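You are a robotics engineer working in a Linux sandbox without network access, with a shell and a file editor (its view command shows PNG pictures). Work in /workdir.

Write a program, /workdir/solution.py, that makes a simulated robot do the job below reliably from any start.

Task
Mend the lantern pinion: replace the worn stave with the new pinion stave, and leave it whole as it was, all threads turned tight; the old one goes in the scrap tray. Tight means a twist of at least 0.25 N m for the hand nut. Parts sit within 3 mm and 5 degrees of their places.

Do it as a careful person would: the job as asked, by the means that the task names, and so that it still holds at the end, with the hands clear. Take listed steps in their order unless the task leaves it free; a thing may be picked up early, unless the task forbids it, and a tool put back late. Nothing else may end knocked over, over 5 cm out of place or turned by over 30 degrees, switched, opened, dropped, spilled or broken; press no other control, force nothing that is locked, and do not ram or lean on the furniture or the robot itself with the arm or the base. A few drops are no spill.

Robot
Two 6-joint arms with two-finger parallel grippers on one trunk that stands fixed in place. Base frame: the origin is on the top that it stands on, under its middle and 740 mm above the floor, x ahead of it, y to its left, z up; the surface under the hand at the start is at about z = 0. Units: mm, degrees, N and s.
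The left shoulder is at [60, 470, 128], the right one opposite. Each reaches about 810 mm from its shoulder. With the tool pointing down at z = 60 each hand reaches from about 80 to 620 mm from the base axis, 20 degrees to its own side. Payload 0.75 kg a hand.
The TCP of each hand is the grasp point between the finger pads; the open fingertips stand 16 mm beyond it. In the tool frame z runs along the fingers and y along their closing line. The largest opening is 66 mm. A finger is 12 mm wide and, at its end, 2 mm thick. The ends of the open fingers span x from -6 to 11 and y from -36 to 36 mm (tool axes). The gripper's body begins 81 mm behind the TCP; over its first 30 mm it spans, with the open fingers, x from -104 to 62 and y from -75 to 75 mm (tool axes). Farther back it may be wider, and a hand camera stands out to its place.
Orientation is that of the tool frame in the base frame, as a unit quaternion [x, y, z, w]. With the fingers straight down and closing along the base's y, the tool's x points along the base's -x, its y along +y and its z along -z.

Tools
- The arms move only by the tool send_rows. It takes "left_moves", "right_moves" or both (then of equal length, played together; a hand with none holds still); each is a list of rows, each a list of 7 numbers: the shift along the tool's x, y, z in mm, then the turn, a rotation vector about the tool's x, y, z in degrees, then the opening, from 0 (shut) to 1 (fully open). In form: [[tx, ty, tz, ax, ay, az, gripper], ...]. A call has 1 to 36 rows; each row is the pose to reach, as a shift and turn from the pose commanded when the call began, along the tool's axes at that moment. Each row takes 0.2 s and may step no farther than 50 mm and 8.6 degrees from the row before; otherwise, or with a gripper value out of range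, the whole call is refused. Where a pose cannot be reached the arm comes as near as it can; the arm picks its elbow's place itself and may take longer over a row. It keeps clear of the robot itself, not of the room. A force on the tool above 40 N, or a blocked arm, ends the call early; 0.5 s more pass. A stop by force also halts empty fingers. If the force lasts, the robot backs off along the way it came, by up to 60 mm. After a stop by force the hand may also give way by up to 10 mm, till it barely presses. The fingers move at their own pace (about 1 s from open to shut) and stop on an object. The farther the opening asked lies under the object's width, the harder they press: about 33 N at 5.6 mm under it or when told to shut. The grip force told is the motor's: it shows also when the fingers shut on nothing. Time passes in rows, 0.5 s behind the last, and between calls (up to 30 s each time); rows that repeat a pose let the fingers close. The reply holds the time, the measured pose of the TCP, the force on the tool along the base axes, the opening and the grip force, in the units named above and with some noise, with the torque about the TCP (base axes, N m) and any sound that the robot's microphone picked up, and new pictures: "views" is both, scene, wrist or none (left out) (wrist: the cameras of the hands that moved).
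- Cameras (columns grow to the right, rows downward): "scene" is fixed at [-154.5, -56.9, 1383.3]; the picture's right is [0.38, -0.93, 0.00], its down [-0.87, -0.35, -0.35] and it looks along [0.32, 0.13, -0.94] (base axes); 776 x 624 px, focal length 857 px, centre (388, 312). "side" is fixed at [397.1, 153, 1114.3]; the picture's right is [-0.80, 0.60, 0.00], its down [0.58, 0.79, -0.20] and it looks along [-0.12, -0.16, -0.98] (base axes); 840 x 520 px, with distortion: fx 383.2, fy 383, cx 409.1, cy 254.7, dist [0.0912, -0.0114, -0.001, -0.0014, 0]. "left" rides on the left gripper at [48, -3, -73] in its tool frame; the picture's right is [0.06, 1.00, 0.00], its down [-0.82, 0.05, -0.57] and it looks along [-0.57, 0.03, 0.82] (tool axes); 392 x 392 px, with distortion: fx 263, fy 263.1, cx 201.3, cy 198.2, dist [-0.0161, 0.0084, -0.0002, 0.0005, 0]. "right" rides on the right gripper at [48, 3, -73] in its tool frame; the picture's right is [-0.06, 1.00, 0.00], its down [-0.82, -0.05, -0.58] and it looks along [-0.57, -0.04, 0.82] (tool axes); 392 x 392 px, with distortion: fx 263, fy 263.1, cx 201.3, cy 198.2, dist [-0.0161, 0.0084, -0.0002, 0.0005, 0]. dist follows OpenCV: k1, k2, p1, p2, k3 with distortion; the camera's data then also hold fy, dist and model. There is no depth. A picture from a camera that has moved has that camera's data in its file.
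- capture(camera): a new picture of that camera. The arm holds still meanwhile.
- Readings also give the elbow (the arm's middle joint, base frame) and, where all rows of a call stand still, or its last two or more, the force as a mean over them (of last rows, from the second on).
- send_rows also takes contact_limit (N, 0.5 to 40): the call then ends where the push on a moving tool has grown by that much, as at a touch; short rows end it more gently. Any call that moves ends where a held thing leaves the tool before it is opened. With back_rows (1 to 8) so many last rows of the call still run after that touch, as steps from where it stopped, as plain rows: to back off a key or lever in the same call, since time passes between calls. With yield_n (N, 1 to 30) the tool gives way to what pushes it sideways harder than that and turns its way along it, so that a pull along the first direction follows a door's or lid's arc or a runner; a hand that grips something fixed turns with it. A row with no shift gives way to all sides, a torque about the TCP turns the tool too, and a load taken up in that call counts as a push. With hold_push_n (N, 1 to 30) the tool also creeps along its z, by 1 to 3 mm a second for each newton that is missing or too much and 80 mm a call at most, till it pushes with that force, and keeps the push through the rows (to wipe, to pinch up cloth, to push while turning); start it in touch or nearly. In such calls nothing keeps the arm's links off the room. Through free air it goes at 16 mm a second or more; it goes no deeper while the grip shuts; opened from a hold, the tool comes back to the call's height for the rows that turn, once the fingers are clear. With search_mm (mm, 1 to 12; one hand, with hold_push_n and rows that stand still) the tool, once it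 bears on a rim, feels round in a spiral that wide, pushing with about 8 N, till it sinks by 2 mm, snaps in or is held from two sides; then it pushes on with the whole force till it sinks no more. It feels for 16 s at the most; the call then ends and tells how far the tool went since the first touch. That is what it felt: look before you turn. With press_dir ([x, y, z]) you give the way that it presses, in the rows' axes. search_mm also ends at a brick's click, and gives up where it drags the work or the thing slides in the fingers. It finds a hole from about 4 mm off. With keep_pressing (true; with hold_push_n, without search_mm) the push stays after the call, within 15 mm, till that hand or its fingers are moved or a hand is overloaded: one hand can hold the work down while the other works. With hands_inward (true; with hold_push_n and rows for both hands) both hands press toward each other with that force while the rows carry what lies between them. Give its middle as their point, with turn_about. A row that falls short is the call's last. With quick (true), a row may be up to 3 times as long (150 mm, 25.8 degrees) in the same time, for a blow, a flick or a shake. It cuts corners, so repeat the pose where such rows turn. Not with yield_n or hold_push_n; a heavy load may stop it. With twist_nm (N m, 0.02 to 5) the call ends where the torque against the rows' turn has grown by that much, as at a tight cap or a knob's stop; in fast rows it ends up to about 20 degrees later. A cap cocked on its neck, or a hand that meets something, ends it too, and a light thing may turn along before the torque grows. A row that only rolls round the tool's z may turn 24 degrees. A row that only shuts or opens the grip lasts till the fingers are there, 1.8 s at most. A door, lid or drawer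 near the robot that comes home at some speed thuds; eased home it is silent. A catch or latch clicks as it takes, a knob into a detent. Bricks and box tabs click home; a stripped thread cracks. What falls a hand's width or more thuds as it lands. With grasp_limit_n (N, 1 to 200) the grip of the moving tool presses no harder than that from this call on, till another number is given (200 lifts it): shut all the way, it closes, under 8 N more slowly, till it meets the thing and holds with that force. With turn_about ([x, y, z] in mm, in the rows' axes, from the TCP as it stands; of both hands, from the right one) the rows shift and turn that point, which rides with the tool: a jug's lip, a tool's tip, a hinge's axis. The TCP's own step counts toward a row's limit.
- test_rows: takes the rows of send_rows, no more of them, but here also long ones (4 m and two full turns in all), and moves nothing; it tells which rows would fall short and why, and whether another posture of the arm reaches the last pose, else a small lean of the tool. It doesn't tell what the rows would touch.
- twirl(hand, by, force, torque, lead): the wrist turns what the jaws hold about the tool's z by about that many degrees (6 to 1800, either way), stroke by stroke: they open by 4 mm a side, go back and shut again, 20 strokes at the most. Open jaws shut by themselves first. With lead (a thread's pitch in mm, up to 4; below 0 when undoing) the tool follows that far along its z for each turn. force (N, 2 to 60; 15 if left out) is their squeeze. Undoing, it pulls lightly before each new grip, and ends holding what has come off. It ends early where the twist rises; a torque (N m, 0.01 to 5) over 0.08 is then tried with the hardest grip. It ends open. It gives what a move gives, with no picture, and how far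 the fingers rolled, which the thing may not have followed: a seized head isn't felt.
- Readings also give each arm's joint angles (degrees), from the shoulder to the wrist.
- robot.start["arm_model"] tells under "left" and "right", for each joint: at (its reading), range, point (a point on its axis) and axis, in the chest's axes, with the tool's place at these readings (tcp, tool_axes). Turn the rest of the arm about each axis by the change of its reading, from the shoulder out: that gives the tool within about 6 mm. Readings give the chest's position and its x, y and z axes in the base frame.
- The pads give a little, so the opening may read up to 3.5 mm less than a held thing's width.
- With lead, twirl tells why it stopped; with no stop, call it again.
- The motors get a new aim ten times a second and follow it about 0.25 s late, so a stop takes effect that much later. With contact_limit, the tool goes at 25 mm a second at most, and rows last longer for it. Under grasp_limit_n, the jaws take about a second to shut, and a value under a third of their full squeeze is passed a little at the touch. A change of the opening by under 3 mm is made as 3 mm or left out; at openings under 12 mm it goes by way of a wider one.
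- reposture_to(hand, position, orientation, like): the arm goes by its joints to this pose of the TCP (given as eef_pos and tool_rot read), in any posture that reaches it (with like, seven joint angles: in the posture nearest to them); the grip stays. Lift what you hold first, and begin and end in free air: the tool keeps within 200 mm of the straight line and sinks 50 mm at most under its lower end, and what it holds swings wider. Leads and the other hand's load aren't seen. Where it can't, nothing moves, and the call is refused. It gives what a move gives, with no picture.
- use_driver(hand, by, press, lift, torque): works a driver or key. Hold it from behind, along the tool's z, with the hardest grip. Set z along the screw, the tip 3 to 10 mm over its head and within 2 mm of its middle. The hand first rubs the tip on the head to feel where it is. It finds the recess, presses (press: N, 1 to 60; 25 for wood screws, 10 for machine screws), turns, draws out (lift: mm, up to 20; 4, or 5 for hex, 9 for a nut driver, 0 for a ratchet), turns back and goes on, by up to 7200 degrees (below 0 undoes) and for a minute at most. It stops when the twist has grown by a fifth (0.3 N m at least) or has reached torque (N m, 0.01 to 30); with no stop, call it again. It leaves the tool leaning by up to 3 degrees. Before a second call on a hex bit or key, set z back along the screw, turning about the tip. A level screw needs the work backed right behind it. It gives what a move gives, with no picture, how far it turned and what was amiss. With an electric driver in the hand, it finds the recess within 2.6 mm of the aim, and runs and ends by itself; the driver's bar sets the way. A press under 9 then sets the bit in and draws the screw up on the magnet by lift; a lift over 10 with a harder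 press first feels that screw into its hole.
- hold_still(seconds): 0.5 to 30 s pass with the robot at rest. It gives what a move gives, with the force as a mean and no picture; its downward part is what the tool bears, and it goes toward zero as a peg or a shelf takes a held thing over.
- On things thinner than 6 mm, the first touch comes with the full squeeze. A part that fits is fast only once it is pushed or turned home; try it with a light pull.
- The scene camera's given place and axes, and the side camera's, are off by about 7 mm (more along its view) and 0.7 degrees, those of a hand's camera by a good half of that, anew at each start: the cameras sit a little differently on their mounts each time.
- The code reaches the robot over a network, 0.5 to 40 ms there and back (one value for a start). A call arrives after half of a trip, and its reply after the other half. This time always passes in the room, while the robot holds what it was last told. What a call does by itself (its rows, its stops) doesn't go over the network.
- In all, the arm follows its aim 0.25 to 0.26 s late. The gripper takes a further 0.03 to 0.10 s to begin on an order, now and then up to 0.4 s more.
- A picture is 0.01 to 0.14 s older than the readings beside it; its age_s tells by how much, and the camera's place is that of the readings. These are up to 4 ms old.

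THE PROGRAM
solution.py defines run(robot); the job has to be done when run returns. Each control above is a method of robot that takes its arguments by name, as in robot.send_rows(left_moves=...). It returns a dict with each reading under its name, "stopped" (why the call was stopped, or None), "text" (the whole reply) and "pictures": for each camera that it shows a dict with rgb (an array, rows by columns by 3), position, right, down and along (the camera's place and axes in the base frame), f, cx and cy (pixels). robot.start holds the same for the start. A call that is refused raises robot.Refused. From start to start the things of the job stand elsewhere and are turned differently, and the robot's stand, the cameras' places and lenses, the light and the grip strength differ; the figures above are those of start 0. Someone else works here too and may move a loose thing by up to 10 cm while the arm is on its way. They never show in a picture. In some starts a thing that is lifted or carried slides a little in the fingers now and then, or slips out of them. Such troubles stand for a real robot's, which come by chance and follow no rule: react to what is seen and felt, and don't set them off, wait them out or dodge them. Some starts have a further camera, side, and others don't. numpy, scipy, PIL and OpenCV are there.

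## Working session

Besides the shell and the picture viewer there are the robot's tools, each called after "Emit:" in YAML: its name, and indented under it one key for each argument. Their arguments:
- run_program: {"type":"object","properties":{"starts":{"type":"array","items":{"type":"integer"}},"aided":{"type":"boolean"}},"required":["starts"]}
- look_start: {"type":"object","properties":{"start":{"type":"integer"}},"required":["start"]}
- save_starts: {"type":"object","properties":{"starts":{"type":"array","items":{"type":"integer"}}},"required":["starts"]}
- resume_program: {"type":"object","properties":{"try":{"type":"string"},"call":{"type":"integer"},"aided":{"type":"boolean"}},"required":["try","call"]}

Start 0 reads:
t: 0.0
left_eef_pos: [300.6, 470.5, 365.1]
left_tool_rot: [0.0, 1.0, 0.0, -0.003]
left_contact_force: [-0.1, -0.3, 0.0]
left_moment: [-0.03, -0.04, -0.02]
left_grip_width: 66.0
left_grip_force: 0.0
left_joint angles: [-0.1, -16.3, 0.0, 80.2, 0.0, 116.6, -0.2]
left_elbow: [33.0, 470.0, 433.0]
right_eef_pos: [258.5, -131.8, 367.6]
right_tool_rot: [-0.001, 1.0, -0.004, -0.003]
right_contact_force: [0.0, 0.3, -0.5]
right_moment: [0.02, 0.02, 0.01]
right_grip_width: 66.0
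right_grip_force: 0.1
right_joint angles: [59.6, 17.7, 0.0, 37.4, 0.0, 125.5, 59.5]
right_elbow: [135.3, -342.0, 396.0]
chest position: [-0.0, 0.0, 128.0]
chest axes: [[1.0, 0.0004, 0.0], [-0.0004, 1.0, 0.0], [0.0, 0.0, 1.0]]
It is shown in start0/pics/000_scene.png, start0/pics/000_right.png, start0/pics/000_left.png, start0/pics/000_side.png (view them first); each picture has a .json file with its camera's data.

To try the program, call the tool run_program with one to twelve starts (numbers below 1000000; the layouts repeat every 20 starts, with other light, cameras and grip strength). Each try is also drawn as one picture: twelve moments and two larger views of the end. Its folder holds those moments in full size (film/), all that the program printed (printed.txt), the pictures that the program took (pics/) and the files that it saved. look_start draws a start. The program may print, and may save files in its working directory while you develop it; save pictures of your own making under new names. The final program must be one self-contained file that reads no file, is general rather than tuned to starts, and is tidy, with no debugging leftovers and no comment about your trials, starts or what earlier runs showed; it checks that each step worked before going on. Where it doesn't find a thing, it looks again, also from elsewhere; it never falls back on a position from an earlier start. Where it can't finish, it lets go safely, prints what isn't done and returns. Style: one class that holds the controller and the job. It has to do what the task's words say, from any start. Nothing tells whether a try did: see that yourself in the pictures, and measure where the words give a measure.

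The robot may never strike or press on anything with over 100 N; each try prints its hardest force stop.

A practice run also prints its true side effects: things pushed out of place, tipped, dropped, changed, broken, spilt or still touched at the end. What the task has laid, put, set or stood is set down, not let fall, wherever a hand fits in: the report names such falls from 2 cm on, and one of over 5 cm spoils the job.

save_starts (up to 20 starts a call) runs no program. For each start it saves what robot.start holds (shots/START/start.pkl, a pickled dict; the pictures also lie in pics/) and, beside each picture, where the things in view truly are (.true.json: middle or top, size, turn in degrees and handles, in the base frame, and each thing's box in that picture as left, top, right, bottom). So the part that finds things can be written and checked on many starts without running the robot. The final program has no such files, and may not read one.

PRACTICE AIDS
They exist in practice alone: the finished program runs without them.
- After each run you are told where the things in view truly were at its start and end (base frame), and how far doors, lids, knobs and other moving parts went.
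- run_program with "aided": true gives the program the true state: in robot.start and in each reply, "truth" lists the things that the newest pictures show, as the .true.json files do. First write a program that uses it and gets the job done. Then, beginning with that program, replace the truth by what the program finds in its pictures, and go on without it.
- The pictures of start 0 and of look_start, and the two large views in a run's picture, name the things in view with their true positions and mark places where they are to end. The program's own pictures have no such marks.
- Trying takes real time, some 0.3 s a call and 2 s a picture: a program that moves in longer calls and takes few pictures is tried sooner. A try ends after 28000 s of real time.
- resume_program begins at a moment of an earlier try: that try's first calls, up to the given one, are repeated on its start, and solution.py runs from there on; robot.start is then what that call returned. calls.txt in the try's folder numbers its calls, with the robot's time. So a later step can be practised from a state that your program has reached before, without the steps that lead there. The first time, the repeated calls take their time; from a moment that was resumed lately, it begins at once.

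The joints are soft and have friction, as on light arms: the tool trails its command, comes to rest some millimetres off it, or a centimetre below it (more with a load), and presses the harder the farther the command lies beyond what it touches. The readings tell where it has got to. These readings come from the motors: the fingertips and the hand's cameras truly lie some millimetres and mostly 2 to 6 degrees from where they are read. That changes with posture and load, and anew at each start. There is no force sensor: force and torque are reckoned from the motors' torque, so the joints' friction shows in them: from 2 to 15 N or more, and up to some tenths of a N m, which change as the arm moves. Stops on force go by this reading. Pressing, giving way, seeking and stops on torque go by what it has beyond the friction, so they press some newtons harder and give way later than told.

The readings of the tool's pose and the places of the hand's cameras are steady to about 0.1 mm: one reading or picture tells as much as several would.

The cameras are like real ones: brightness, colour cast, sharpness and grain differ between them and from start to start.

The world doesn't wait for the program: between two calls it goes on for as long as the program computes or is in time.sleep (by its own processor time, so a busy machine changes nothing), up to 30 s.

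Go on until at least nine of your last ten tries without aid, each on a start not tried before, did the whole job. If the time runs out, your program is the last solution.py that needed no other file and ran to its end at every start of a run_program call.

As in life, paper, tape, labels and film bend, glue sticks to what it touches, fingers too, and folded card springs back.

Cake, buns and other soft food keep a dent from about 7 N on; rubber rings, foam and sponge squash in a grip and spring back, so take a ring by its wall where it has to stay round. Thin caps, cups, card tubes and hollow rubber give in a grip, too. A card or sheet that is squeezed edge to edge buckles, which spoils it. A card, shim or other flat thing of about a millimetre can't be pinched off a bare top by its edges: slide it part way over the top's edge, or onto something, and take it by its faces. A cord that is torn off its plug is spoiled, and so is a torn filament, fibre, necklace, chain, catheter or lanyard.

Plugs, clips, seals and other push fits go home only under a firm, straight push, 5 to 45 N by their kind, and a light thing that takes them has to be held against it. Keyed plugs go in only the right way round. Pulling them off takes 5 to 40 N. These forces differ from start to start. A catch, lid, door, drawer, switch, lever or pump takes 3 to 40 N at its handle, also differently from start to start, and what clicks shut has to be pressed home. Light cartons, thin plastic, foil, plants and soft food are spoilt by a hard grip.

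```bash
cd /workdir; ls -laR . | head -50; cat start0/pics/*.json; nproc; free -g
```

```text
.:
total 16
drwxr-xr-x  4 agent agent 4096 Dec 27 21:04 .
drwxr-xr-x 22 root  root  4096 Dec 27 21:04 ..
drwxr-xr-x  2 agent agent 4096 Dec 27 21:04 pics
drwxr-xr-x  3 agent agent 4096 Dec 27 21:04 start0

./pics:
total 8
drwxr-xr-x 2 agent agent 4096 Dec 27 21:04 .
drwxr-xr-x 4 agent agent 4096 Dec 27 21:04 ..

./start0:
total 12
drwxr-xr-x 3 agent agent 4096 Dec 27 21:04 .
drwxr-xr-x 4 agent agent 4096 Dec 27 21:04 ..
drwxr-xr-x 2 agent agent 4096 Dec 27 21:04 pics

./start0/pics:
total 1780
drwxr-xr-x 2 agent agent   4096 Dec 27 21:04 .
drwxr-xr-x 3 agent agent   4096 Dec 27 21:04 ..
-rw-r--r-- 1 agent agent    273 Jan  1  1970 000_left.json
-rw-r--r-- 1 agent agent 199384 Jan  1  1970 000_left.png
-rw-r--r-- 1 agent agent    275 Jan  1  1970 000_right.json
-rw-r--r-- 1 agent agent 206504 Jan  1  1970 000_right.png
-rw-r--r-- 1 agent agent    196 Jan  1  1970 000_scene.json
-rw-r--r-- 1 agent agent 698386 Jan  1  1970 000_scene.png
-rw-r--r-- 1 agent agent    275 Jan  1  1970 000_side.json
-rw-r--r-- 1 agent agent 684246 Jan  1  1970 000_side.png
{"position": [254.0, 467.7, 439.2], "right": [-0.0588, 0.9983, 0.0005], "down": [0.8204, 0.0481, 0.5698], "along": [0.5688, 0.034, -0.8218], "f": 263.0, "cx": 201.3, "cy": 198.2, "fy": 263.1, "dist": [-0.0161, 0.0084, -0.0002, 0.0005, 0], "model": "radial", "age_s": 0.072}{"position": [210.3, -127.6, 441.0], "right": [0.0584, 0.9983, -0.01], "down": [0.8192, -0.0422, 0.5719], "along": [0.5705, -0.0416, -0.8202], "f": 263.0, "cx": 201.3, "cy": 198.2, "fy": 263.1, "dist": [-0.0161, 0.0084, -0.0002, 0.0005, 0], "model": "radial", "age_s": 0.091}{"position": [-154.5, -56.9, 1383.3], "right": [0.3776, -0.926, 0.0], "down": [-0.8673, -0.3537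, -0.3503], "along": [0.3244, 0.1323, -0.9366], "f": 857.2, "cx": 388.0, "cy": 312.0, "age_s": 0.066}{"position": [397.1, 153.0, 1114.3], "right": [-0.8033, 0.5956, 0.0], "down": [0.5841, 0.7877, -0.1956], "along": [-0.1165, -0.1571, -0.9807], "f": 383.2, "cx": 409.1, "cy": 254.7, "fy": 383.0, "dist": [0.0912, -0.0114, -0.001, -0.0014, 0], "model": "radial", "age_s": 0.077}2
               total        used        free      shared  buff/cache   available
Mem:               3           0           3           0           0           3
Swap:              0           0           0
```

View /workdir/start0/pics/000_scene.png

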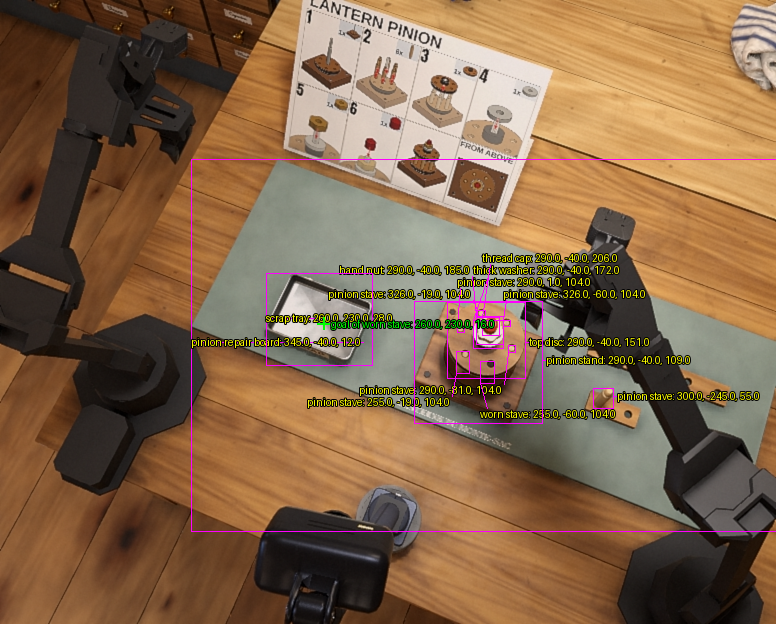

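View /workdir/start0/pics/000_right.png

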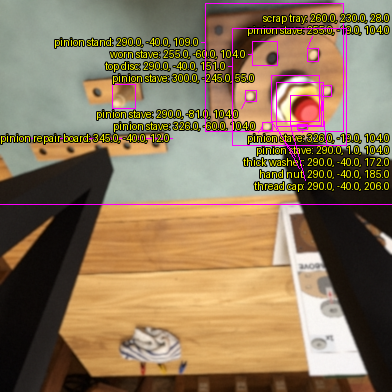

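View /workdir/start0/pics/000_left.png

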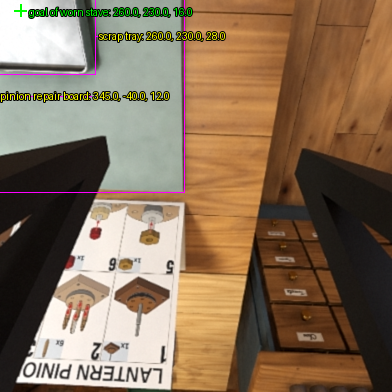

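View /workdir/start0/pics/000_side.png

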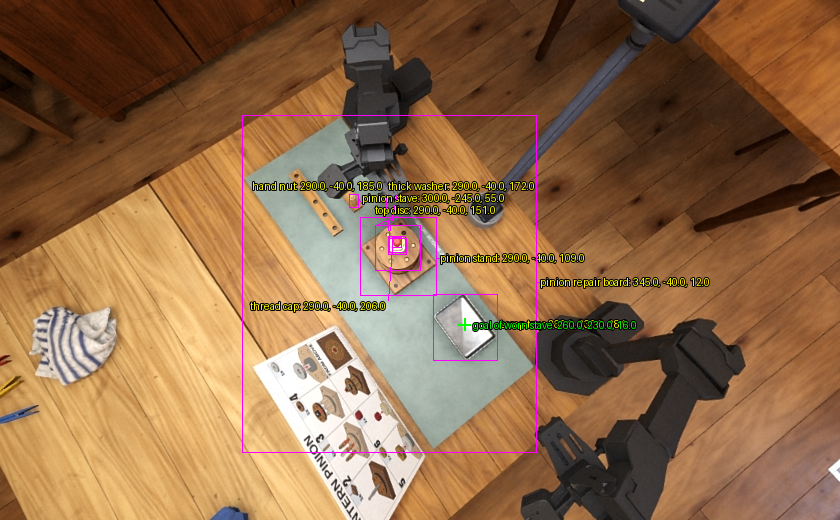

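Emit:
save_starts:
  starts: [0,1,2,3,4,5,6,7,8,9,10,11,12,13,14,15,16,17,18,19]

```text
shots/0: start.pkl, pics/000_scene.true.json, pics/000_right.true.json, pics/000_left.true.json, pics/000_side.true.json
shots/1: start.pkl, pics/000_scene.true.json, pics/000_right.true.json, pics/000_left.true.json, pics/000_side.true.json
shots/2: start.pkl, pics/000_scene.true.json, pics/000_right.true.json, pics/000_left.true.json, pics/000_side.true.json
shots/3: start.pkl, pics/000_scene.true.json, pics/000_right.true.json, pics/000_left.true.json, pics/000_side.true.json
shots/4: start.pkl, pics/000_scene.true.json, pics/000_right.true.json, pics/000_left.true.json, pics/000_side.true.json
shots/5: start.pkl, pics/000_scene.true.json, pics/000_right.true.json, pics/000_left.true.json, pics/000_side.true.json
shots/6: start.pkl, pics/000_scene.true.json, pics/000_right.true.json, pics/000_left.true.json, pics/000_side.true.json
shots/7: start.pkl, pics/000_scene.true.json, pics/000_right.true.json, pics/000_left.true.json, pics/000_side.true.json
shots/8: start.pkl, pics/000_scene.true.json, pics/000_right.true.json, pics/000_left.true.json, pics/000_side.true.json
shots/9: start.pkl, pics/000_scene.true.json, pics/000_right.true.json, pics/000_left.true.json, pics/000_side.true.json
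shots/10: start.pkl, pics/000_scene.true.json, pics/000_right.true.json, pics/000_left.true.json, pics/000_side.true.json
shots/11: start.pkl, pics/000_scene.true.json, pics/000_right.true.json, pics/000_left.true.json, pics/000_side.true.json
shots/12: start.pkl, pics/000_scene.true.json, pics/000_right.true.json, pics/000_left.true.json, pics/000_side.true.json
shots/13: start.pkl, pics/000_scene.true.json, pics/000_right.true.json, pics/000_left.true.json, pics/000_side.true.json
shots/14: start.pkl, pics/000_scene.true.json, pics/000_right.true.json, pics/000_left.true.json, pics/000_side.true.json
shots/15: start.pkl, pics/000_scene.true.json, pics/000_right.true.json, pics/000_left.true.json, pics/000_side.true.json
shots/16: start.pkl, pics/000_scene.true.json, pics/000_right.true.json, pics/000_left.true.json, pics/000_side.true.json
shots/17: start.pkl, pics/000_scene.true.json, pics/000_right.true.json, pics/000_left.true.json, pics/000_side.true.json
shots/18: start.pkl, pics/000_scene.true.json, pics/000_right.true.json, pics/000_left.true.json, pics/000_side.true.json
shots/19: start.pkl, pics/000_scene.true.json, pics/000_right.true.json, pics/000_left.true.json, pics/000_side.true.json
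```

```bash
cd /workdir; ls shots/0/pics; cat shots/0/pics/000_scene.true.json; echo; python3 -c "
import pickle
s=pickle.load(open('shots/0/start.pkl','rb'))
for k,v in s.items():
    if k=='pictures':
        for c,p in v.items(): print(c,{kk:(vv if kk!='rgb' else vv.shape) for kk,vv in p.items()})
    else: print(k,':',v)
"; python3 -V; pip list 2>/dev/null
```

```text
000_left.json
000_left.png
000_left.true.json
000_right.json
000_right.png
000_right.true.json
000_scene.json
000_scene.png
000_scene.true.json
000_side.json
000_side.png
000_side.true.json
{"time_s": 0.0, "things": [{"name": "pinion stave", "centre": [300.0, -245.0, 55.0], "size": [17.0, 17.0, 86.0], "yaw": -90.0, "tilt": 0, "foot_top_z": [12.0, 98.0], "box": [593, 388, 613, 408]}, {"name": "pinion stave", "centre": [290.0, -81.0, 104.0], "size": [17.0, 17.0, 86.0], "yaw": -90.0, "tilt": 0, "foot_top_z": [61.0, 147.0], "box": [508, 345, 515, 352]}, {"name": "pinion stave", "centre": [326.0, -60.0, 104.0], "size": [17.0, 17.0, 86.0], "yaw": -90.0, "tilt": 0, "foot_top_z": [61.0, 147.0], "box": [503, 320, 510, 326]}, {"name": "pinion stave", "centre": [326.0, -19.0, 104.0], "size": [17.0, 17.0, 86.0], "yaw": -90.0, "tilt": 0, "foot_top_z": [61.0, 147.0], "box": [477, 310, 485, 317]}, {"name": "pinion stave", "centre": [290.0, 1.0, 104.0], "size": [17.0, 17.0, 86.0], "yaw": -90.0, "tilt": 0, "foot_top_z": [61.0, 147.0], "box": [457, 326, 464, 332]}, {"name": "pinion stave", "centre": [255.0, -19.0, 104.0], "size": [17.0, 17.0, 86.0], "yaw": -90.0, "tilt": 0, "foot_top_z": [61.0, 147.0], "box": [456, 351, 469, 373]}, {"name": "top disc", "centre": [290.0, -40.0, 151.0], "size": [114.0, 116.0, 34.0], "yaw": -90.0, "tilt": 0, "foot_top_z": [134.0, 168.0], "box": [447, 302, 525, 378]}, {"name": "thick washer",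 "centre": [290.0, -40.0, 172.0], "size": [44.0, 44.0, 8.0], "yaw": -90.0, "tilt": 0, "foot_top_z": [168.0, 176.0], "box": [473, 320, 503, 348]}, {"name": "hand nut", "centre": [290.0, -40.0, 185.0], "size": [40.0, 35.0, 18.0], "yaw": -90.0, "tilt": 0, "foot_top_z": [176.0, 194.0], "box": [476, 316, 503, 344]}, {"name": "thread cap", "centre": [290.0, -40.0, 206.0], "size": [22.0, 22.0, 20.0], "yaw": -90.0, "tilt": 0, "foot_top_z": [196.0, 216.0], "box": [482, 317, 499, 335]}, {"name": "worn stave", "centre": [255.0, -60.0, 104.0], "size": [17.0, 17.0, 86.0], "yaw": -90.0, "tilt": 0, "foot_top_z": [61.0, 147.0], "box": [480, 361, 494, 383]}, {"name": "scrap tray", "top": [260.0, 230.0, 16.0], "size": [144.0, 104.0], "yaw": -90.0}, {"name": "pinion stand", "centre": [290.0, -40.0, 109.0], "size": [170.0, 150.0, 194.0], "yaw": -90.0, "tilt": 0, "foot_top_z": [12.0, 206.0], "box": [414, 301, 542, 423]}, {"name": "pinion repair board", "centre": [345.0, -40.0, 12.0], "size": [940.0, 350.0, 24.0], "yaw": -90.0, "tilt": 0, "foot_top_z": [0.0, 25.0], "box": [191, 159, 776, 531]}, {"name": "scrap tray", "centre": [260.0, 230.0, 28.0], "size": [150.0, 110.0, 32.0], "yaw": -90.0, "tilt": 0, "foot_top_z": [12.0, 44.0], "box": [266, 273, 372, 365]}]}
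stopped : None
text : t: 0.0
left_eef_pos: [300.6, 470.5, 365.1]
left_tool_rot: [0.0, 1.0, 0.0, -0.003]
left_contact_force: [-0.1, -0.3, 0.0]
left_moment: [-0.03, -0.04, -0.02]
left_grip_width: 66.0
left_grip_force: 0.0
left_joint angles: [-0.1, -16.3, 0.0, 80.2, 0.0, 116.6, -0.2]
left_elbow: [33.0, 470.0, 433.0]
right_eef_pos: [258.5, -131.8, 367.6]
right_tool_rot: [-0.001, 1.0, -0.004, -0.003]
right_contact_force: [0.0, 0.3, -0.5]
right_moment: [0.02, 0.02, 0.01]
right_grip_width: 66.0
right_grip_force: 0.1
right_joint angles: [59.6, 17.7, 0.0, 37.4, 0.0, 125.5, 59.5]
right_elbow: [135.3, -342.0, 396.0]
chest position: [-0.0, 0.0, 128.0]
chest axes: [[1.0, 0.0004, 0.0], [-0.0004, 1.0, 0.0], [0.0, 0.0, 1.0]]
t : 0.0
left_eef_pos : [300.6, 470.5, 365.1]
left_tool_rot : [0.0, 1.0, 0.0, -0.003]
left_contact_force : [-0.1, -0.3, 0.0]
left_moment : [-0.03, -0.04, -0.02]
left_grip_width : 66.0
left_grip_force : 0.0
left_joint angles : [-0.1, -16.3, 0.0, 80.2, 0.0, 116.6, -0.2]
left_elbow : [33.0, 470.0, 433.0]
right_eef_pos : [258.5, -131.8, 367.6]
right_tool_rot : [-0.001, 1.0, -0.004, -0.003]
right_contact_force : [0.0, 0.3, -0.5]
right_moment : [0.02, 0.02, 0.01]
right_grip_width : 66.0
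right_grip_force : 0.1
right_joint angles : [59.6, 17.7, 0.0, 37.4, 0.0, 125.5, 59.5]
right_elbow : [135.3, -342.0, 396.0]
chest position : [-0.0, 0.0, 128.0]
chest axes : [[1.0, 0.0004, 0.0], [-0.0004, 1.0, 0.0], [0.0, 0.0, 1.0]]
scene {'position': array([-154.5,  -56.9, 1383.3]), 'right': array([ 0.3776, -0.926 ,  0.    ]), 'down': array([-0.8673, -0.3537, -0.3503]), 'along': array([ 0.3244,  0.1323, -0.9366]), 'f': 857.2, 'cx': 388.0, 'cy': 312.0, 'age_s': 0.066, 'rgb': (624, 776, 3)}
right {'position': array([ 210.3, -127.6,  441. ]), 'right': array([ 0.0584,  0.9983, -0.01  ]), 'down': array([ 0.8192, -0.0422,  0.5719]), 'along': array([ 0.5705, -0.0416, -0.8202]), 'f': 263.0, 'cx': 201.3, 'cy': 198.2, 'fy': 263.1, 'dist': array([-0.0161,  0.0084, -0.0002,  0.0005,  0.    ]), 'model': 'radial', 'age_s': 0.091, 'rgb': (392, 392, 3)}
left {'position': array([254. , 467.7, 439.2]), 'right': array([-5.880e-02,  9.983e-01,  5.000e-04]), 'down': array([0.8204, 0.0481, 0.5698]), 'along': array([ 0.5688,  0.034 , -0.8218]), 'f': 263.0, 'cx': 201.3, 'cy': 198.2, 'fy': 263.1, 'dist': array([-0.0161,  0.0084, -0.0002,  0.0005,  0.    ]), 'model': 'radial', 'age_s': 0.072, 'rgb': (392, 392, 3)}
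side {'position': array([ 397.1,  153. , 1114.3]), 'right': array([-0.8033,  0.5956,  0.    ]), 'down': array([ 0.5841,  0.7877, -0.1956]), 'along': array([-0.1165, -0.1571, -0.9807]), 'f': 383.2, 'cx': 409.1, 'cy': 254.7, 'fy': 383.0, 'dist': array([ 0.0912, -0.0114, -0.001 , -0.0014,  0.    ]), 'model': 'radial', 'age_s': 0.077, 'rgb': (520, 840, 3)}
arm_model : {'left': {'at': [-0.07, -16.29, 0.01, 80.15, -0.02, 116.61, -0.19], 'range': [[-175.0, 175.0], [-104.0, 70.0], [0.0, 0.0], [2.0, 178.0], [-175.0, 175.0], [-105.0, 126.0], [-175.0, 175.0]], 'point': [[60.0, 470.0, -48.0], [60.0, 470.0, 0.0], [60.0, 470.0, 0.0], [33.0, 470.0, 304.7], [212.6, 470.2, 392.8], [302.3, 470.3, 436.9], [301.5, 470.3, 332.1]], 'axis': [[0.0, 0.0, -1.0], [-0.0013, 1.0, 0.0], [0.0, 0.0, 0.0], [-0.0013, 1.0, 0.0], [-0.8977, -0.0011, -0.4405], [-0.0014, 1.0, 0.0004], [0.0083, -0.0003, 1.0]], 'slides': [False, False, False, False, False, False, False], 'tcp': [300.8, 470.4, 237.1], 'tool_axes': [[-1.0, 0.0011, 0.0075], [0.0011, 1.0, 0.0003], [-0.0075, 0.0003, -1.0]]}, 'right': {'at': [59.59, 17.74, 0.0, 37.38, 0.02, 125.52, 59.48], 'range': [[-175.0, 175.0], [-104.0, 70.0], [0.0, 0.0], [2.0, 178.0], [-175.0, 175.0], [-105.0, 126.0], [-175.0, 175.0]], 'point': [[60.0, -470.0, -48.0], [60.0, -470.0, 0.0], [60.0, -470.0, 0.0], [135.0, -342.3, 267.6], [218.0, -200.8, 382.0], [259.5, -130.0, 439.2], [258.9, -131.0, 334.5]], 'axis': [[0.0, 0.0, 1.0], [-0.8624, 0.5062, 0.0], [0.0, 0.0, 0.0], [-0.8624, 0.5062, 0.0], [0.4152, 0.7075, 0.5719], [-0.8625, 0.506, 0.0003], [-0.0059, -0.0095, -0.9999]], 'slides': [False, False, False, False, False, False, False], 'tcp': [258.4, -131.9, 239.5], 'tool_axes': [[-1.0, -0.0013, 0.0051], [-0.0013, 1.0, -0.0095], [-0.0051, -0.0095, -0.9999]]}}
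Python 3.13.15
```

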